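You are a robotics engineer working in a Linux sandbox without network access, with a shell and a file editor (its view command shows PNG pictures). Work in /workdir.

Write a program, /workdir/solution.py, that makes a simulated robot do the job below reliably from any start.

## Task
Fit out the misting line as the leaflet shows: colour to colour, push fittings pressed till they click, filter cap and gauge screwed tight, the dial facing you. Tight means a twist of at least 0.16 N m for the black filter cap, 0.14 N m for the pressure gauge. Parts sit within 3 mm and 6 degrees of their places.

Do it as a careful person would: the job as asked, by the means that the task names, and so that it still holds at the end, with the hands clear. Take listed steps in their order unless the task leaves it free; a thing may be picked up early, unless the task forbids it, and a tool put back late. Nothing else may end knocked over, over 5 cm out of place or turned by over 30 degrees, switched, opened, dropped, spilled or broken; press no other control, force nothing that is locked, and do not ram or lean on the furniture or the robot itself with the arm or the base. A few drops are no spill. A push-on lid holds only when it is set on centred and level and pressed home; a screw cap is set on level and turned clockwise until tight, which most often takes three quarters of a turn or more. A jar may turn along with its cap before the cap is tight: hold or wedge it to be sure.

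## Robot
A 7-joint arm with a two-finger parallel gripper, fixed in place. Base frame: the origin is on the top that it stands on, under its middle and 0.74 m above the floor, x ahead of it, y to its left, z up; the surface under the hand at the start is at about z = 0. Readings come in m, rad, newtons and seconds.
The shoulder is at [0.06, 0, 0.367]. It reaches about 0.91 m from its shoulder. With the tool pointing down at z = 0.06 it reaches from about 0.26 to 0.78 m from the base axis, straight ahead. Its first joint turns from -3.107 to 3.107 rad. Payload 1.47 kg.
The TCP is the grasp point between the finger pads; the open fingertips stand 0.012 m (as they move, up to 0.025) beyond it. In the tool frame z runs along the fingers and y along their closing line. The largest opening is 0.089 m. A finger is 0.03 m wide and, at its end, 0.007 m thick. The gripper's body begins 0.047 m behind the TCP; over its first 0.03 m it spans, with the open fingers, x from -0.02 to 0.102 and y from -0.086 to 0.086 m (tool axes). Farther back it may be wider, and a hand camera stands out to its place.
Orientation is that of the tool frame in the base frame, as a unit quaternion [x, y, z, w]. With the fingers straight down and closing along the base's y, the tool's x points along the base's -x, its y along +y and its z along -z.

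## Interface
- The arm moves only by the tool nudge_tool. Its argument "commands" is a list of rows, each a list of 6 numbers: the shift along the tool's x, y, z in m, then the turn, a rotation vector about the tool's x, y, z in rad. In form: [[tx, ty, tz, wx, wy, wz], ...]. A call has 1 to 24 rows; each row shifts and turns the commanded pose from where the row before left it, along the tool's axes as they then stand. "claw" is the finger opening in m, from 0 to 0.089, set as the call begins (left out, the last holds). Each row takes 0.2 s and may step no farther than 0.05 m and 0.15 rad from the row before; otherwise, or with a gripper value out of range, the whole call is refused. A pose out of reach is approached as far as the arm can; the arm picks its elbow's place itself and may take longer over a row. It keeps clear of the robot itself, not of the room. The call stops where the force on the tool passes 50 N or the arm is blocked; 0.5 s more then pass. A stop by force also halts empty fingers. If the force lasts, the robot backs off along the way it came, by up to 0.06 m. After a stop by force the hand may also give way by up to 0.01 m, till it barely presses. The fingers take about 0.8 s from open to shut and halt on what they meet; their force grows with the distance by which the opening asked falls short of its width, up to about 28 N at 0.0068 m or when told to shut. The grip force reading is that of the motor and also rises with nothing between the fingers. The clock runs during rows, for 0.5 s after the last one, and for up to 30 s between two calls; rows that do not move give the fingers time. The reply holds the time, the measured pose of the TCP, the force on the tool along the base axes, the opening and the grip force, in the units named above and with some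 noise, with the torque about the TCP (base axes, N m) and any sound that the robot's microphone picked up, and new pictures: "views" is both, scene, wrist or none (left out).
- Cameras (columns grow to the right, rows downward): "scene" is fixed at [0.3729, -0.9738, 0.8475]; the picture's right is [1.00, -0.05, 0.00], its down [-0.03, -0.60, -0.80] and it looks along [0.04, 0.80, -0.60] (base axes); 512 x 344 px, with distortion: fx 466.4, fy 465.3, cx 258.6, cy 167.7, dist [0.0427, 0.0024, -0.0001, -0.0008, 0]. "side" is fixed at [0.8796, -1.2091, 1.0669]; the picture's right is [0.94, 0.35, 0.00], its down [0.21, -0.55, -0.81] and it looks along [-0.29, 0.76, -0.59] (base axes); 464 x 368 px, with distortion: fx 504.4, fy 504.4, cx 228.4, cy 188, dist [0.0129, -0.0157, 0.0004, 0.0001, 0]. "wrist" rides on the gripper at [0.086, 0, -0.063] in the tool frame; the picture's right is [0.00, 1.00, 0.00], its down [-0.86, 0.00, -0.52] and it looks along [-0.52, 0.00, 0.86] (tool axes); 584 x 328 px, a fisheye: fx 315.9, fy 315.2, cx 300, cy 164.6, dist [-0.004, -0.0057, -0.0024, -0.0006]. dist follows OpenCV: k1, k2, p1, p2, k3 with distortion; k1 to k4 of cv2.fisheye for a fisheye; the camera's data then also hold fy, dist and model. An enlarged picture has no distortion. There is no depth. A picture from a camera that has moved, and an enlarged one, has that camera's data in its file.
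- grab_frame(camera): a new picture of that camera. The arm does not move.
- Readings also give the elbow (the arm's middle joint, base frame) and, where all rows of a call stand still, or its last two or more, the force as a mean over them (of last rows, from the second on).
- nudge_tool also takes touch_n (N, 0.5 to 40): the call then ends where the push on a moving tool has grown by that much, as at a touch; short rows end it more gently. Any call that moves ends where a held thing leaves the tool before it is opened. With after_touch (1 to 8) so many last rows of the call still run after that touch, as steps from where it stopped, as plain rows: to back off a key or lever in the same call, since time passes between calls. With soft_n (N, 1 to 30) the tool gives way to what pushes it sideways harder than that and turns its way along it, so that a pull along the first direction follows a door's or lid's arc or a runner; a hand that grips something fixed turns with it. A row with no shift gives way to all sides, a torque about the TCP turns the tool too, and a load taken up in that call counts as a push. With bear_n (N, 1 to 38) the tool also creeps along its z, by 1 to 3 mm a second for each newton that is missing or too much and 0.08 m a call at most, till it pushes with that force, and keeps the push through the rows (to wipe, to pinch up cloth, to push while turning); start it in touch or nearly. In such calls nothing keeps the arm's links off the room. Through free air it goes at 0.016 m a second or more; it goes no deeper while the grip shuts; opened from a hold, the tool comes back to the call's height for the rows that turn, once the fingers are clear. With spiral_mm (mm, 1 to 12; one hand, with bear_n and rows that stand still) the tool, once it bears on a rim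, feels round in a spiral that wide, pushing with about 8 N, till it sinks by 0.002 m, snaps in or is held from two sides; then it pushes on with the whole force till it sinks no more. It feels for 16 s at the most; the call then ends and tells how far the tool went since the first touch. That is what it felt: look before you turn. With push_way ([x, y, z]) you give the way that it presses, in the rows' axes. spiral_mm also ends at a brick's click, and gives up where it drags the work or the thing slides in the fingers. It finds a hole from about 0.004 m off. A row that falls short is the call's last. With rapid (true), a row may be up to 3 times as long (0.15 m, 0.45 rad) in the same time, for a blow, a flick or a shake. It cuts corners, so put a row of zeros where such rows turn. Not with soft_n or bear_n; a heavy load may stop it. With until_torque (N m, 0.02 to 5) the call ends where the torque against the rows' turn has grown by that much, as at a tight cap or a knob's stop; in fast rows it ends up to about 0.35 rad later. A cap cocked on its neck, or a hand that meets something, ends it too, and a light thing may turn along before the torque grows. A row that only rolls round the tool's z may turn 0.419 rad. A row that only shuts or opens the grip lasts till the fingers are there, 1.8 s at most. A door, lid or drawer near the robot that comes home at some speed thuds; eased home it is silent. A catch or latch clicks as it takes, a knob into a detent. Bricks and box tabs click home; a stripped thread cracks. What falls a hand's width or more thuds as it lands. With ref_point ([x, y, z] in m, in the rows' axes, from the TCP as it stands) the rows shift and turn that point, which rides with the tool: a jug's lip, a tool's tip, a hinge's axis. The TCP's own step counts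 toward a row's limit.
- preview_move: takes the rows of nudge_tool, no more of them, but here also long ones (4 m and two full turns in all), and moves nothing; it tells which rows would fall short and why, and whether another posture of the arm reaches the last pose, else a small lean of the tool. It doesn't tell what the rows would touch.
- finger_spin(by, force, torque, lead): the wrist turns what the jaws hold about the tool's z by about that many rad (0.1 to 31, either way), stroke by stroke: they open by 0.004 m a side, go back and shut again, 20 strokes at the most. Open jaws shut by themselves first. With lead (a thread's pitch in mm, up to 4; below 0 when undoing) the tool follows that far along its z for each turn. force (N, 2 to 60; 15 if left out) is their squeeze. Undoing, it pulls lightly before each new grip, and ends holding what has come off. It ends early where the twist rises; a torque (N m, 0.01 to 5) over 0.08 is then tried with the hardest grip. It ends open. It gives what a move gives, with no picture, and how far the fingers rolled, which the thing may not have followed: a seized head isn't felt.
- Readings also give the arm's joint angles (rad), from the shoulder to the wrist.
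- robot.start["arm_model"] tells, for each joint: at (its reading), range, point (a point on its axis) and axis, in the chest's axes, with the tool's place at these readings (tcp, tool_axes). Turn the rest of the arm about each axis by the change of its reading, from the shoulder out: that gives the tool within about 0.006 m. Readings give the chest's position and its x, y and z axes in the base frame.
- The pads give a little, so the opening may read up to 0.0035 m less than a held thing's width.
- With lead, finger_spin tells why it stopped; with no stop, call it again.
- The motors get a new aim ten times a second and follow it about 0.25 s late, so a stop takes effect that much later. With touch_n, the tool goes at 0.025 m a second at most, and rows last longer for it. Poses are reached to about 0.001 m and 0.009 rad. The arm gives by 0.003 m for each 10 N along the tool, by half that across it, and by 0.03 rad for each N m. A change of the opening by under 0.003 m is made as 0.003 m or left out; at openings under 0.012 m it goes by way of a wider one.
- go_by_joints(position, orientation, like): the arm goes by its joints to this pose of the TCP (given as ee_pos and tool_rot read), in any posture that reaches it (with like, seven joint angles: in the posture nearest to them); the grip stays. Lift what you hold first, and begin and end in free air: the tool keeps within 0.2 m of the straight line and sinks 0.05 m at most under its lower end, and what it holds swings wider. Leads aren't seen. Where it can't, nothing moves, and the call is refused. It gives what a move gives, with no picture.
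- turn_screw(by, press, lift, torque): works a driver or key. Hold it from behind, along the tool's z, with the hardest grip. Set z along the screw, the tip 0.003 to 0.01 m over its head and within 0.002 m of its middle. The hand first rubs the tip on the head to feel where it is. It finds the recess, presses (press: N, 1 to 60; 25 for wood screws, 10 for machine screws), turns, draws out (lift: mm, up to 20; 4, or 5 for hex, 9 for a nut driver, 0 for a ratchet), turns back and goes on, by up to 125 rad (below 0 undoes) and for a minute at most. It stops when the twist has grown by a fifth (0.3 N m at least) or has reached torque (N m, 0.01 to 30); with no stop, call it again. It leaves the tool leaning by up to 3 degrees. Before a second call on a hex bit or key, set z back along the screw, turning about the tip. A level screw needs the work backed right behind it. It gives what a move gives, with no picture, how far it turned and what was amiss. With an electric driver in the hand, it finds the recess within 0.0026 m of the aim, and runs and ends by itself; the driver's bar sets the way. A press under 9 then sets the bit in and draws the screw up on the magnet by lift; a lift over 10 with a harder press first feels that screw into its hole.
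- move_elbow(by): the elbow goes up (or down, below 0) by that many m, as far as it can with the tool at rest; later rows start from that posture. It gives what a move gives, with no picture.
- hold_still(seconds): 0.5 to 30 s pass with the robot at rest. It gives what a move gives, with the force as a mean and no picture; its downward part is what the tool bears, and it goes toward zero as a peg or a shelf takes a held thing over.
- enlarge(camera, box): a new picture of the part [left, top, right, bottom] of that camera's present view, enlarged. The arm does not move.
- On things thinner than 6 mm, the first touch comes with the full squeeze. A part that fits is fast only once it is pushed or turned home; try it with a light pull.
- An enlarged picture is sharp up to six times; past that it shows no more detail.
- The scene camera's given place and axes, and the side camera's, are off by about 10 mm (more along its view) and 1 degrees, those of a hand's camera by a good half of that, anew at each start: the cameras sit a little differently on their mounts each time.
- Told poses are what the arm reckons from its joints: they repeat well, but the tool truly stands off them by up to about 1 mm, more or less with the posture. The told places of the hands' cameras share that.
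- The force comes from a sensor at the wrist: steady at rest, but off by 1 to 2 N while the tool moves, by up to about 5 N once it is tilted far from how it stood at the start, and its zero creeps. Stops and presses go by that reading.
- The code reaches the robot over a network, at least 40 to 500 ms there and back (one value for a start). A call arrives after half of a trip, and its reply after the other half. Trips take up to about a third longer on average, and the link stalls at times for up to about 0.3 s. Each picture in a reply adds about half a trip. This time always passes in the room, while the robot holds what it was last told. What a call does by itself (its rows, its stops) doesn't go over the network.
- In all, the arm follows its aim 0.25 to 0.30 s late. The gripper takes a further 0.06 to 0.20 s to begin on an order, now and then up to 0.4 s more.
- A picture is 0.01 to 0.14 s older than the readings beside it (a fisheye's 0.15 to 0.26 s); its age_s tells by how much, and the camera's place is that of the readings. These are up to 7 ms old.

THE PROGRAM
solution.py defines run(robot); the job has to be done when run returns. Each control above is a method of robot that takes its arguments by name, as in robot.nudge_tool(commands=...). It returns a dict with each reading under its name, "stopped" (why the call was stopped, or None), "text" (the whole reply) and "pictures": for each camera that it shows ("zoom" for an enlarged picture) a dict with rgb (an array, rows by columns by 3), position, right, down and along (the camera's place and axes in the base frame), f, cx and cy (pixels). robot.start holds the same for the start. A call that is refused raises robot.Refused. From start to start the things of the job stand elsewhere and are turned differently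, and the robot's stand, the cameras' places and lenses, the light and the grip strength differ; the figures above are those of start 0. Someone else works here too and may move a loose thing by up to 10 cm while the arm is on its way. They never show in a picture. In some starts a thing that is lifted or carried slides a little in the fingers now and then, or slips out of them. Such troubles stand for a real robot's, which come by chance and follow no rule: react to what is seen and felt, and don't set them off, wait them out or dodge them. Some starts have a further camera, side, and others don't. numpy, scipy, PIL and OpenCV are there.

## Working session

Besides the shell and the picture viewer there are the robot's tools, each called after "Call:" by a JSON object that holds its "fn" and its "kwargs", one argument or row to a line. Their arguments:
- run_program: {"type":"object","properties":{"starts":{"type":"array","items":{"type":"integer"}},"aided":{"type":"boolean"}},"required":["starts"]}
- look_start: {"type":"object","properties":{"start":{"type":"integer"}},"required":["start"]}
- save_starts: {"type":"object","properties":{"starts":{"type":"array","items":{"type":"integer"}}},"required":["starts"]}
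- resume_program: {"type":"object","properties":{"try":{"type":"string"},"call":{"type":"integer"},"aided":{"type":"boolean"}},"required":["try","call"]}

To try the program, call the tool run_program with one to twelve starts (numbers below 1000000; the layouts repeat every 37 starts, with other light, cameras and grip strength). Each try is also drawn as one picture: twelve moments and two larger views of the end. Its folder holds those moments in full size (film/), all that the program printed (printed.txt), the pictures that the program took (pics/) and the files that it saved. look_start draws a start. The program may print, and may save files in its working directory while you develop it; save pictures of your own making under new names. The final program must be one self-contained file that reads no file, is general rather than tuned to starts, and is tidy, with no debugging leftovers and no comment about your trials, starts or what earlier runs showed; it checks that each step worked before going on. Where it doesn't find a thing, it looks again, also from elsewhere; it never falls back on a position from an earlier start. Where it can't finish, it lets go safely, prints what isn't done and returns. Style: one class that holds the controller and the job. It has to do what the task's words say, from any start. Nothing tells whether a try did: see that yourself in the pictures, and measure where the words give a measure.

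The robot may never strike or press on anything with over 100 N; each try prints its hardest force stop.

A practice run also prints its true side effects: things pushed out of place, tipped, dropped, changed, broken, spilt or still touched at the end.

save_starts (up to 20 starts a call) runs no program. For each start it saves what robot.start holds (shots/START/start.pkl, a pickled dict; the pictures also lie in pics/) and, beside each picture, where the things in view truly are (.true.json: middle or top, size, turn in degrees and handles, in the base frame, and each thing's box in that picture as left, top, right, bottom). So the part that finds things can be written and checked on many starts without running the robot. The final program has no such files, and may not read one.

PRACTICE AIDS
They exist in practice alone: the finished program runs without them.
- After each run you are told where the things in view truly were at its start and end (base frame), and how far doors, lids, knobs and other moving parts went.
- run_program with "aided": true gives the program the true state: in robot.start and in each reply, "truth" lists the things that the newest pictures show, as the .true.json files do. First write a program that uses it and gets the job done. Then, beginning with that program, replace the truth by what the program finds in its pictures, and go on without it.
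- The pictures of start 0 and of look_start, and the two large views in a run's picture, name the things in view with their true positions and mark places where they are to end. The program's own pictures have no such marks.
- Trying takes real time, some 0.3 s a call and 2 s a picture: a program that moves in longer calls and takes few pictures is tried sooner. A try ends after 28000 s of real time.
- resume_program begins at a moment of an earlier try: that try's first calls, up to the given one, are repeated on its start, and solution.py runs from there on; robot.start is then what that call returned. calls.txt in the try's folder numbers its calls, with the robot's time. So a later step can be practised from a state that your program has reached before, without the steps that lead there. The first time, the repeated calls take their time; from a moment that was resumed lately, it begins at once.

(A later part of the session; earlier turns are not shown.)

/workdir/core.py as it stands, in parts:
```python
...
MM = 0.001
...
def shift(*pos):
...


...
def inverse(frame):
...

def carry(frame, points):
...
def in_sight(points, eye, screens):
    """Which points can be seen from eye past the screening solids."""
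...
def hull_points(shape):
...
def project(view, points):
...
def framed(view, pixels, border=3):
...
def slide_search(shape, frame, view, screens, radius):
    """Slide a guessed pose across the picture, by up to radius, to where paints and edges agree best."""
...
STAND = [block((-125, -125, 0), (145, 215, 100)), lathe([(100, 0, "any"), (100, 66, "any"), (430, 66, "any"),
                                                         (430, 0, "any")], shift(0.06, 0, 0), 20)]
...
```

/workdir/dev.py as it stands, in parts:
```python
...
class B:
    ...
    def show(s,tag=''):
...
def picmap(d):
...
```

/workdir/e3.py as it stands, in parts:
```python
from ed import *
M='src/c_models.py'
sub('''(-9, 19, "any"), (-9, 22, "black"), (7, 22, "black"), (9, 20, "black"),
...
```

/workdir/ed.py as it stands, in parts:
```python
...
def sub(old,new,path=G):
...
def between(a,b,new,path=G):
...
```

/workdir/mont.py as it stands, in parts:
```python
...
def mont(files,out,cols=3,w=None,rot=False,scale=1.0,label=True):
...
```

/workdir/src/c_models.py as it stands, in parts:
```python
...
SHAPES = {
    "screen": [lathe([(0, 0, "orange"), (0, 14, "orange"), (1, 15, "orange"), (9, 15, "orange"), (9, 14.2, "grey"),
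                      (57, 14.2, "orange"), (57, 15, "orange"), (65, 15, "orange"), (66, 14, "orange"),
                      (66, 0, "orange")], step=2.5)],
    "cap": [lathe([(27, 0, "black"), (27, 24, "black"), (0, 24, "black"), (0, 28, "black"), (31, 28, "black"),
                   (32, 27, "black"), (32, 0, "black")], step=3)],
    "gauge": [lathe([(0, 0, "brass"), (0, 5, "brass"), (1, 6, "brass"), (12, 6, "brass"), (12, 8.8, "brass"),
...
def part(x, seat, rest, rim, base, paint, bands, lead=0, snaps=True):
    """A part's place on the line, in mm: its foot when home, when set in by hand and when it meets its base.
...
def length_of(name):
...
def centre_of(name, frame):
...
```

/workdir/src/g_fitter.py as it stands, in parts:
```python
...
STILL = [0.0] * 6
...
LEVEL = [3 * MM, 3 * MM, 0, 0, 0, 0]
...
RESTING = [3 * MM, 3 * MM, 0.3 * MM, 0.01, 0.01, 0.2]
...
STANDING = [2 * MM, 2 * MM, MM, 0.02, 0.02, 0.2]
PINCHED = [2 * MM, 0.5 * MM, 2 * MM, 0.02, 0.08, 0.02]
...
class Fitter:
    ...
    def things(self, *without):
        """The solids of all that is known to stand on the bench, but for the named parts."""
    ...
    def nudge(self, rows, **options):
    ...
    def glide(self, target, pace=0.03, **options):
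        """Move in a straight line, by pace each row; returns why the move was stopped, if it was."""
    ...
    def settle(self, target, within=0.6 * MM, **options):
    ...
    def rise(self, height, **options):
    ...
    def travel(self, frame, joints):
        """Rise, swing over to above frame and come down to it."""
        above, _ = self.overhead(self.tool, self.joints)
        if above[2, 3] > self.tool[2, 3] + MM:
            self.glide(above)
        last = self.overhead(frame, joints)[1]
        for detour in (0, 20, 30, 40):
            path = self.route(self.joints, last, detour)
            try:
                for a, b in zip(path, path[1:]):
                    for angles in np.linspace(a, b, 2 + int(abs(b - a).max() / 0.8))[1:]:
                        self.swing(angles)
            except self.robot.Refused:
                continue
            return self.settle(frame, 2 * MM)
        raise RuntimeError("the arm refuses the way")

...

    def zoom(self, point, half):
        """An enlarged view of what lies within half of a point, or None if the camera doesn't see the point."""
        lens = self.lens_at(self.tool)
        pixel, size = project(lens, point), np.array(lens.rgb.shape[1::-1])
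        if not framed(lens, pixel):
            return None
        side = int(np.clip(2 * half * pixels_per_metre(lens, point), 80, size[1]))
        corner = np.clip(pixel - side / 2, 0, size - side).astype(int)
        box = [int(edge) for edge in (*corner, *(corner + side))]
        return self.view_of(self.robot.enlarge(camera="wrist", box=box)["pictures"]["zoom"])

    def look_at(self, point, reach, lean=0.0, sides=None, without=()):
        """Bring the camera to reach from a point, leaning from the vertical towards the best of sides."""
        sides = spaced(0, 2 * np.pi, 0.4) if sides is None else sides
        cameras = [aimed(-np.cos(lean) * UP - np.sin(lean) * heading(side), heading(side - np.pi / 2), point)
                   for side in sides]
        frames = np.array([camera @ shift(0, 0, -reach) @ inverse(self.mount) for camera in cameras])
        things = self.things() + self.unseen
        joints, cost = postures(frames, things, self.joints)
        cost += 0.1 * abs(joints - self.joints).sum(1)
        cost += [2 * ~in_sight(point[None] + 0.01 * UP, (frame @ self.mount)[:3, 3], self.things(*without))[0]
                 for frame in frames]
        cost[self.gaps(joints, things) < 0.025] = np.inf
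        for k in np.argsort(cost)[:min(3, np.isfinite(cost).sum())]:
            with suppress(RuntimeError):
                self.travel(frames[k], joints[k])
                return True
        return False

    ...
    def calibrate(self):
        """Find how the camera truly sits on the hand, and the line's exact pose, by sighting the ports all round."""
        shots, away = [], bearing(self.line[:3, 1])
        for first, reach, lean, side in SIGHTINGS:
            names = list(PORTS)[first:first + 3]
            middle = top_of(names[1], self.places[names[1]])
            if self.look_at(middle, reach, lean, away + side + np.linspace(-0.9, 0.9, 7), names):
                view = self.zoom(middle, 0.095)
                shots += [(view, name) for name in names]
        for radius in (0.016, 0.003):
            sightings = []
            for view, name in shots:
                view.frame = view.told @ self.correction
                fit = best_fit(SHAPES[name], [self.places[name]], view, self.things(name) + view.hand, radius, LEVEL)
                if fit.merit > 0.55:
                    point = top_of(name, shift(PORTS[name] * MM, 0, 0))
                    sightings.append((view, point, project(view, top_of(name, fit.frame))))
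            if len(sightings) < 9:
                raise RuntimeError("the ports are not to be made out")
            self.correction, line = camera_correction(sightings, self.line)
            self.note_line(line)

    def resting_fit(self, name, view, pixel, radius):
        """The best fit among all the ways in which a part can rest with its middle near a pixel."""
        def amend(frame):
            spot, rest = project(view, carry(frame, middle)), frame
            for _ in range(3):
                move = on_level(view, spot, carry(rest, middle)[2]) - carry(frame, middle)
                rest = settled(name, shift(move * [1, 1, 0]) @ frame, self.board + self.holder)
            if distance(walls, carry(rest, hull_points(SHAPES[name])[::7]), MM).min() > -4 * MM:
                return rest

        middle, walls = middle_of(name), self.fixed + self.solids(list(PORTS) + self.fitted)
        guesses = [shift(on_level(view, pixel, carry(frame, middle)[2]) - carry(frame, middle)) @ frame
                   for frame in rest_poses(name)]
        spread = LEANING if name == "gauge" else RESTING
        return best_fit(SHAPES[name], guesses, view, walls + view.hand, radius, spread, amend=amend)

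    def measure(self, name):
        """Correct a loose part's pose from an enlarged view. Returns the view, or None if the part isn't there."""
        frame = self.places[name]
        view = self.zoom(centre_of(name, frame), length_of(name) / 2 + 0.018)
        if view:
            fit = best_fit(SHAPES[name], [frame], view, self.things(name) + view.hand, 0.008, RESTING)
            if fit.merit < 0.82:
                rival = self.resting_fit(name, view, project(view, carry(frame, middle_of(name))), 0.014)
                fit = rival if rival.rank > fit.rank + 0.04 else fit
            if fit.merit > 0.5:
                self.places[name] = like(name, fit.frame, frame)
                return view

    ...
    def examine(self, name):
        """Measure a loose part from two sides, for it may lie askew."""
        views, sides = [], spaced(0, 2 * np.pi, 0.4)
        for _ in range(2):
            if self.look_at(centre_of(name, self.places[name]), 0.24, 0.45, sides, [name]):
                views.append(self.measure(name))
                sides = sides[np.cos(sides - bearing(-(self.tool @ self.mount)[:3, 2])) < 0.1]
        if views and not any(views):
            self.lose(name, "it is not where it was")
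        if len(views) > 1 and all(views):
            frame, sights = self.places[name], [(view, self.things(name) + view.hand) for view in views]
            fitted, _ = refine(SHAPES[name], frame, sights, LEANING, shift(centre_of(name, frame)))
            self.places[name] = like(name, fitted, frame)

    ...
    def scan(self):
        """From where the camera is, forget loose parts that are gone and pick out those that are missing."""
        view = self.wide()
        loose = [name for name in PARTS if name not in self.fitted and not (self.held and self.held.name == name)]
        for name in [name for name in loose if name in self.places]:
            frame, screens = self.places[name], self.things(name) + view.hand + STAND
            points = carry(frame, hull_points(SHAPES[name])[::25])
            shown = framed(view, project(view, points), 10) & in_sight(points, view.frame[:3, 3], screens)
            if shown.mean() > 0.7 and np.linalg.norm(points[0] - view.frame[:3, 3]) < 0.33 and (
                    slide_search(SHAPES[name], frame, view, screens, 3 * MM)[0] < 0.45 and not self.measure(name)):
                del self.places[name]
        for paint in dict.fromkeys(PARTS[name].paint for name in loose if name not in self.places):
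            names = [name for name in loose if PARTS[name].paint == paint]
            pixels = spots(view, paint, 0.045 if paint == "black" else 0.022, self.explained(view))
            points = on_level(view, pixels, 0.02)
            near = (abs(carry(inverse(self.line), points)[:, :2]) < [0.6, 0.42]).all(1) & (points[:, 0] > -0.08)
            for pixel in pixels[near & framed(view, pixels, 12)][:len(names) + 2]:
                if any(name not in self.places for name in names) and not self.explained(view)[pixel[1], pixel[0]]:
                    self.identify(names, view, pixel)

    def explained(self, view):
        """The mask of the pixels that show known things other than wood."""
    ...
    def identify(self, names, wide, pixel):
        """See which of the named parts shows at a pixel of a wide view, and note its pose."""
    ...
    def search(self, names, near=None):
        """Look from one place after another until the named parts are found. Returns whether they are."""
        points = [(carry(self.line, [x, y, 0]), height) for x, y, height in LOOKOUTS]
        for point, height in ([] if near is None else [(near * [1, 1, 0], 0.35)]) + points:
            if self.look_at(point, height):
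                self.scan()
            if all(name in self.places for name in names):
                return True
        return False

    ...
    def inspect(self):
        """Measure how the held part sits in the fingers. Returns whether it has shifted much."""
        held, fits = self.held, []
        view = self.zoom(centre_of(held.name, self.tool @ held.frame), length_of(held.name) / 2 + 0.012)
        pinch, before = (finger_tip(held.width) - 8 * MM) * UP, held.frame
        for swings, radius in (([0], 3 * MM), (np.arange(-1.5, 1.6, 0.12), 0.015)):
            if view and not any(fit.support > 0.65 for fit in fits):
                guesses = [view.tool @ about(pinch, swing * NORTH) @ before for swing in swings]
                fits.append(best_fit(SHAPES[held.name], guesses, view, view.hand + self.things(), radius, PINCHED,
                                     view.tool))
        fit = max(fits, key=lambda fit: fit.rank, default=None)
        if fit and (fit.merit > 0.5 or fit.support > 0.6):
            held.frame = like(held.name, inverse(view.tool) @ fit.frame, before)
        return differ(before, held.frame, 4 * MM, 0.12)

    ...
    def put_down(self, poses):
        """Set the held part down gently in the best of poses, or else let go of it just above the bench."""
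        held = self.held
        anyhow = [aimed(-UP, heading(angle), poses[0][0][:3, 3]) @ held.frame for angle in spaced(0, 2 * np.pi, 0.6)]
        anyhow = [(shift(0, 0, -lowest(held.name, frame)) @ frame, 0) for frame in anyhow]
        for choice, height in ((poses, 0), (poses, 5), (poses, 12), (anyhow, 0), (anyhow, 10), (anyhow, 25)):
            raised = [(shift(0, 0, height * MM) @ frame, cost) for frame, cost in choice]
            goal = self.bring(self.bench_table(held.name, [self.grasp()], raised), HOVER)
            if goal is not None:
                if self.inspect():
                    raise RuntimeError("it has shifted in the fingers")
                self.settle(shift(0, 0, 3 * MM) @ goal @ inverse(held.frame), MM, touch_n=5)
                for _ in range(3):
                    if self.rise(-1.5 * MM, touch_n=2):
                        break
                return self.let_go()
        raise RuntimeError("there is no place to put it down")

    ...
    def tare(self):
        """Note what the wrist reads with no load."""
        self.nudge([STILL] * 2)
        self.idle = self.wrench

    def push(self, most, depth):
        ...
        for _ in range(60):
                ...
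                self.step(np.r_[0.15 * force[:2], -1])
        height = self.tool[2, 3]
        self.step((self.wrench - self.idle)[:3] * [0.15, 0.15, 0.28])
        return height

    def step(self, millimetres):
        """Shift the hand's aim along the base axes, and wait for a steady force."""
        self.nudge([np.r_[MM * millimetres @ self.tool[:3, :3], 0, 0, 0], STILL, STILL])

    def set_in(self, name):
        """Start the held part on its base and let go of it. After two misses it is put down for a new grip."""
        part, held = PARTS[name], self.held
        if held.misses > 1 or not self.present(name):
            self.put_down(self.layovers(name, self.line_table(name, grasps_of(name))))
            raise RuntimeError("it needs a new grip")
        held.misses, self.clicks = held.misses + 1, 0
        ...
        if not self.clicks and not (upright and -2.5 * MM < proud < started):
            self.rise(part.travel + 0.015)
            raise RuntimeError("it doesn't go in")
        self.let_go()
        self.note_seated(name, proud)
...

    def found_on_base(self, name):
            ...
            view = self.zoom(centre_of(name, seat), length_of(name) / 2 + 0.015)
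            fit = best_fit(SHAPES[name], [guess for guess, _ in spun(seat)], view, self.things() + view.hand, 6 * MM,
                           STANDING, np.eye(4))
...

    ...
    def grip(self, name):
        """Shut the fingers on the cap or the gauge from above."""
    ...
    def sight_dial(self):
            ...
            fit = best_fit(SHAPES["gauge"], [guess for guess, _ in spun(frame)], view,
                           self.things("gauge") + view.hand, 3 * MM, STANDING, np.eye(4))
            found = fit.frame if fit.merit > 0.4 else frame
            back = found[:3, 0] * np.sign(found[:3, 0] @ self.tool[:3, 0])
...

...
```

```bash
cd /workdir && python3 - <<'P'
from dev import picmap
from mont import mont
import cv2
P=picmap('runs/031_start35')
print(P[508],P[509])
ims=[cv2.imread(P[508]),cv2.imread(P[509]),cv2.imread('runs/031_start35/fit_0509_106_bung.jpg'),cv2.imread('runs/031_start35/fit_0515_107_bung.jpg')]
ims=[cv2.resize(i,None,fx=330/i.shape[0],fy=330/i.shape[0]) for i in ims]
mont(ims,'v/a.png',2)
P
```

```text
runs/031_start35/pics/561_wrist runs/031_start35/pics/562_zoom[ WARN:0@0.127] global loadsave.cpp:275 findDecoder imread_('runs/031_start35/pics/561_wrist'): can't open/read file: check file path/integrity
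[ WARN:0@0.127] global loadsave.cpp:275 findDecoder imread_('runs/031_start35/pics/562_zoom'): can't open/read file: check file path/integrity
Traceback (most recent call last):
  File "<stdin>", line 7, in <module>
AttributeError: 'NoneType' object has no attribute 'shape'
```

View /workdir/v/a.png

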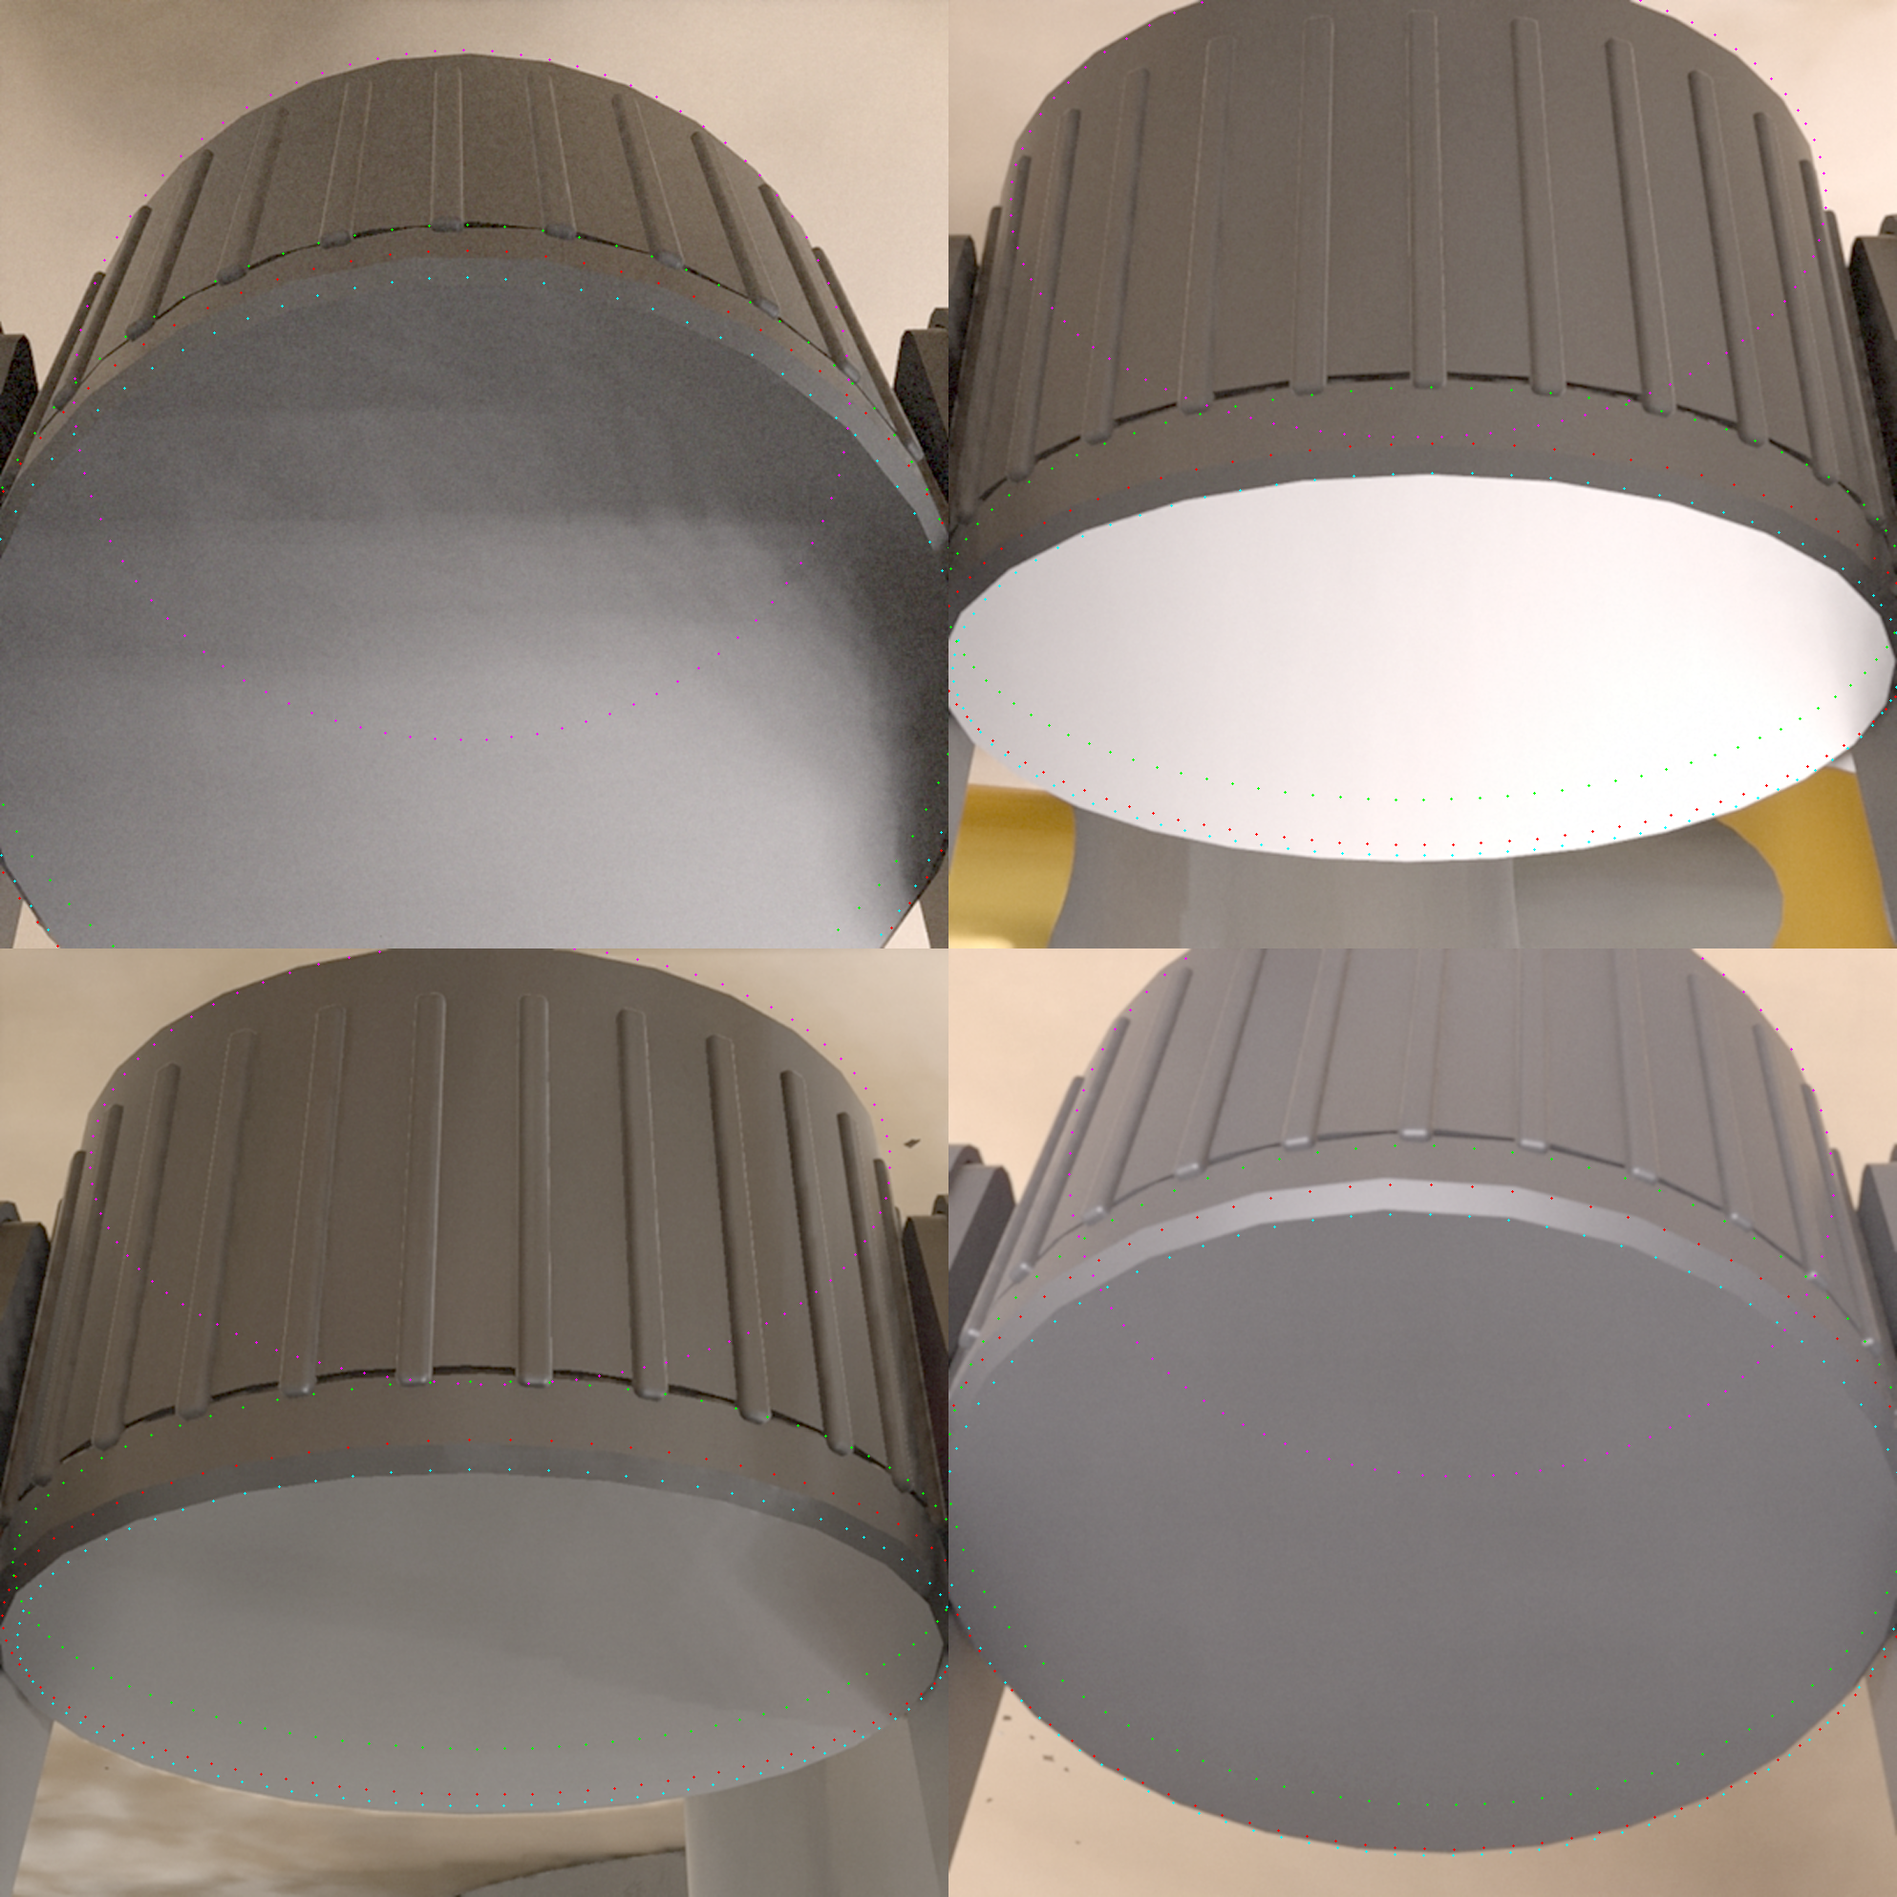

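```bash
cd /workdir && python3 - <<'P'
from dev import picmap
from mont import mont
import cv2
P=picmap('runs/031_start35')
ims=[cv2.imread(P[508]+'.png'),cv2.imread(P[509]+'.png'),cv2.imread('runs/031_start35/fit_0515_107_bung.jpg')]
ims=[cv2.resize(i,None,fx=300/i.shape[0],fy=300/i.shape[0]) for i in ims]
import numpy as np
cv2.imwrite('v/a.png',np.hstack(ims))
P
```

```text
(no output)
```

View /workdir/v/a.png

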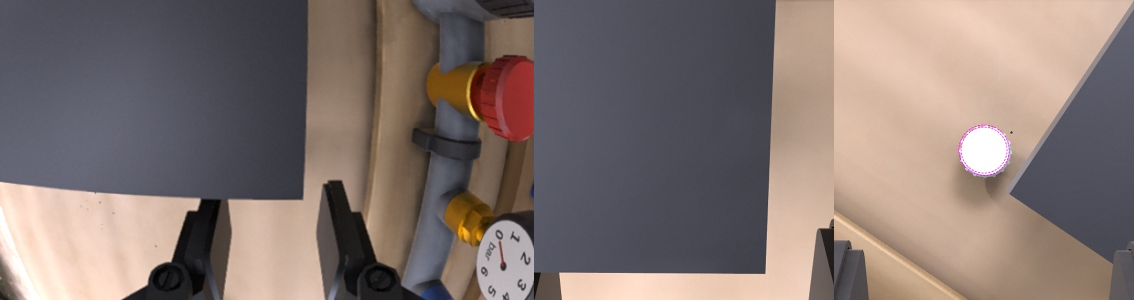

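```bash
cd /workdir && cp -r src src_031 && python3 - <<'P'
from ed import *
sub('''(0, 28, "black"), (31, 28, "black"),
                   (32, 27, "black"), (32, 0, "black")], step=3)],''','''(0, 28, "black"), (27.7, 28, "black"),
                   (31, 28, "black"), (32, 27, "black"), (32, 0, "black")], step=3)],''','src/c_models.py')
sub('''        view = self.zoom(centre_of(held.name, self.tool @ held.frame), length_of(held.name) / 2 + 0.012)
''','''        half = np.hypot(length_of(held.name) / 2, SHAPES[held.name][-1].half[:2].max()) + 0.01
        view = self.zoom(centre_of(held.name, self.tool @ held.frame), half)
''')
sub('''        height = self.tool[2, 3]
        self.step((self.wrench - self.idle)[:3] * [0.15, 0.15, 0.28])
        return height
''','''        height = self.tool[2, 3]
        self.ease()
        return height

    def ease(self):
        """Give way until the hand barely pushes or pulls."""
        self.step((self.wrench - self.idle)[:3] * [0.15, 0.15, 0.28])
''')
sub('''            self.nudge([STILL] * 2)
        for force''','''            self.nudge([STILL] * 2)
            self.ease()
        for force''')
sub('''            self.rise(part.travel + 0.015)
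            raise RuntimeError("it doesn't go in")
''','''            if not self.rise(part.travel + 0.015, touch_n=10):
                raise RuntimeError("it doesn't go in")
            self.nudge([STILL] * 2)
            self.ease()
            proud = np.clip(proud, 0, part.travel)
''')
sub('''        """Start the held part on its base and let go of it. After two misses it is put down for a new grip."""
''','''        """Start the held part on its base and let go of it. After two misses it is put down for a new grip.

        It counts as started once it has clicked, has sunk far enough or withstands a light pull.
        """
''')
sub('''        if above[2, 3] > self.tool[2, 3] + MM:
            self.glide(above)
''','''        if above[2, 3] > self.tool[2, 3] + MM and self.glide(above):
            raise RuntimeError("the hand is caught")
''')
sub('''                self.settle(shift(0, 0, 3 * MM) @ goal @ inverse(held.frame), MM, touch_n=5)
                for _ in range(3):''','''                self.settle(shift(0, 0, 6 * MM) @ goal @ inverse(held.frame), MM, touch_n=5)
                for _ in range(5):''')
# screens
sub('''    def zoom(self, point, half):''','''    def screens(self, view, *without):
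        """The solids that may hide the named things in a view."""
        return self.things(*without) + view.hand + STAND

    def shown(self, name, view):
        """The share of a part that a view should show."""
        points = carry(self.places[name], hull_points(SHAPES[name])[::25])
        clear = in_sight(points, view.frame[:3, 3], self.screens(view, name))
        return np.mean(clear & framed(view, project(view, points), 10))

    def zoom(self, point, half):''')
sub('''(frame @ self.mount)[:3, 3], self.things(*without))[0]
                 for frame in frames]''','''eye, self.things(*without) + STAND)[0]
                 for eye in (frames @ self.mount)[:, :3, 3]]''')
sub("view, self.things(name) + view.hand, radius, LEVEL)","view, self.screens(view, name), radius, LEVEL)")
sub("walls + view.hand, radius","walls + view.hand + STAND, radius")
sub("view, self.things(name) + view.hand, 0.008, RESTING)","view, self.screens(view, name), 0.008, RESTING)")
sub("[(view, self.things(name) + view.hand) for view in views]","[(view, self.screens(view, name)) for view in views]")
between('''        for name in [name for name in loose if name in self.places]:''','''        for paint in dict''','''        for name in [name for name in loose if name in self.places and self.shown(name, view) > 0.7]:
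            if np.linalg.norm((self.places[name] - view.frame)[:3, 3]) < 0.33:
                score, _ = slide_search(SHAPES[name], self.places[name], view, self.screens(view, name), 3 * MM)
                if score < 0.45 and not self.measure(name):
                    del self.places[name]
''')
sub('''        """From where the camera is, forget loose parts that are gone and pick out those that are missing."""
''','''        """Forget loose parts that are gone and pick out those that are missing, in a wide view that is returned."""
''')
sub('''                    self.identify(names, view, pixel)
''','''                    self.identify(names, view, pixel)
        return view
''')
sub('''        self.scan()
        if name in self.places and not self.measure(name):
            del self.places[name]
''','''        view = self.scan()
        if name in self.places and self.shown(name, view) < 0.4:
            if not self.mishaps:
                raise RuntimeError("it is hidden from here and needs a closer look first")
        elif name in self.places and not self.measure(name):
            del self.places[name]
''')
sub("view, view.hand + self.things(), radius, PINCHED,\n                                     view.tool))","view, self.screens(view), radius, PINCHED, view.tool))")
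sub("view, self.things() + view.hand, 6 * MM,","view, self.screens(view), 6 * MM,")
sub("""view,
                           self.things("gauge") + view.hand, 3 * MM, STANDING, np.eye(4))""","""view, self.screens(view, "gauge"),
                           3 * MM, STANDING, np.eye(4))""")
P
./build.sh; python3 -c "import core"; grep -n "view.hand" src/g_fitter.py; python3 lv.py 31 21 'no room to turn' -26
```

```text
190:        view.hand = placed(hand_shape(round(min(self.opening, FULL_OPENING) / MM))[:-2], view.tool)
196:        view.hidden = covered(view, view.hand + load)
204:        return self.things(*without) + view.hand + STAND
294:        return best_fit(SHAPES[name], guesses, view, walls + view.hand + STAND, radius, spread, amend=amend)
560:                screens = others + placed(SHAPES[name], view.tool @ self.held.frame) + view.hand
#293 n {t6,[0.1,-0.3,0.2]} [189.1 140.2 101.6] F [0.2,-0.6,-0.5] op63.9
#294 n {[still]} [189.1 140.2 101.5] F [0.04,-0.64,-0.43] op63.9
#295 n {claw: 0.0,[still]} [189.6 140.4 101.8] F [0.32,-0.76,2.27] op56.1
#296 n {until_torque: 0.1,[0,0,1,0,0,2000],j: [2.72,-0.68,-1.59,2.9,1.83,-0.71,-0.74],allow: [4.53,-2.26]} [190. 140.1 101.1] F [0.67,-1.2,-0.34] op56.1
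#297 n {until_torque: 0.1,[0,0,0.8,0,0,1714],j: [2.85,-0.32,-1.75,2.82,2.24,-0.41,0.58],allow: [2.79,-4.01]} [189.5 139.9 100.2] F [0.18,1.5,-0.44] op56.1
> regrip cap 1
#298 n {claw: 0.06,[still]} [189.8 139.9 101. ] F [0.19,-0.17,-1.67] op63.9
#299 n {[0,0,0,0,0,-3714],j: [2.7,-0.95,-1.6,2.92,1.7,-0.96,-2.67],allow: [6.28,-0.34]} [189.5 140.3 101.1] F [-0.1,-0.9,-0.5] op63.9
> grip cap
#300 n {t6,[-0.1,0,1.6]} [189.3 140.  99.3] F [-0.1,-0.9,-0.4] op63.9
#301 n {[still]} [189.3 140.  99.3] F [0.17,-0.82,-0.32] op63.9
#302 n {claw: 0.0,[still]} [189.5 140.1 99.5] F [0.24,-0.88,-0.15] op56.1
#303 n {until_torque: 0.1,[0,0,1,0,0,2000],j: [2.72,-0.71,-1.6,2.91,1.8,-0.73,-0.71],allow: [4.53,-2.44]} [189.6 140.  98.5] F [-0.37,-0.15,-0.94] op56.1
#304 n {until_torque: 0.1,[0,0,0.8,0,0,1711],j: [2.84,-0.34,-1.72,2.84,2.16,-0.41,0.67],allow: [2.79,-4.01]} [189.4 140.  97.7] F [-0.33,2.88,-11.89] op56.1
> regrip cap 1
#305 n {claw: 0.06,[still]} [189.5 140.  96.7] F [-0.28,-0.69,-0.75] op63.6
#306 n {[still]} [189.6 139.9 96.7] F [0.03,-0.67,-0.49] op63.6
> grip cap
#307 n {t6,[-0.1,0.1,-0.5]} [189.5 140.1 99.7] F [-0.1,-0.4,-0.6] op63.6
#308 n {t6,[-0.1,0,2]} [189.5 139.9 98.4] F [-0.2,-0.5,-0.3] op63.6
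#309 n {t6,[-0.2,0,0.3]} [189.7 139.9 97.4] F [-0.1,-0.7,-0.5] op63.6
#310 n {[still]} [189.8 140.  97.4] F [-0.26,-0.76,-0.49] op63.6
#311 n {claw: 0.0,[still]} [189.7 140.  97.6] F [-0.29,-0.79,-0.07] op56.1
#312 n {until_torque: 0.1,[0,0,0.1,0,0,150],j: [2.87,-0.32,-1.76,2.83,2.2,-0.4,0.77],allow: [2.61,-4.18]} [189.7 140.  97.5] F [-0.02,-1.44,-0.46] op56.1
> regrip cap 1
! regrip the hand has no room to turn
```

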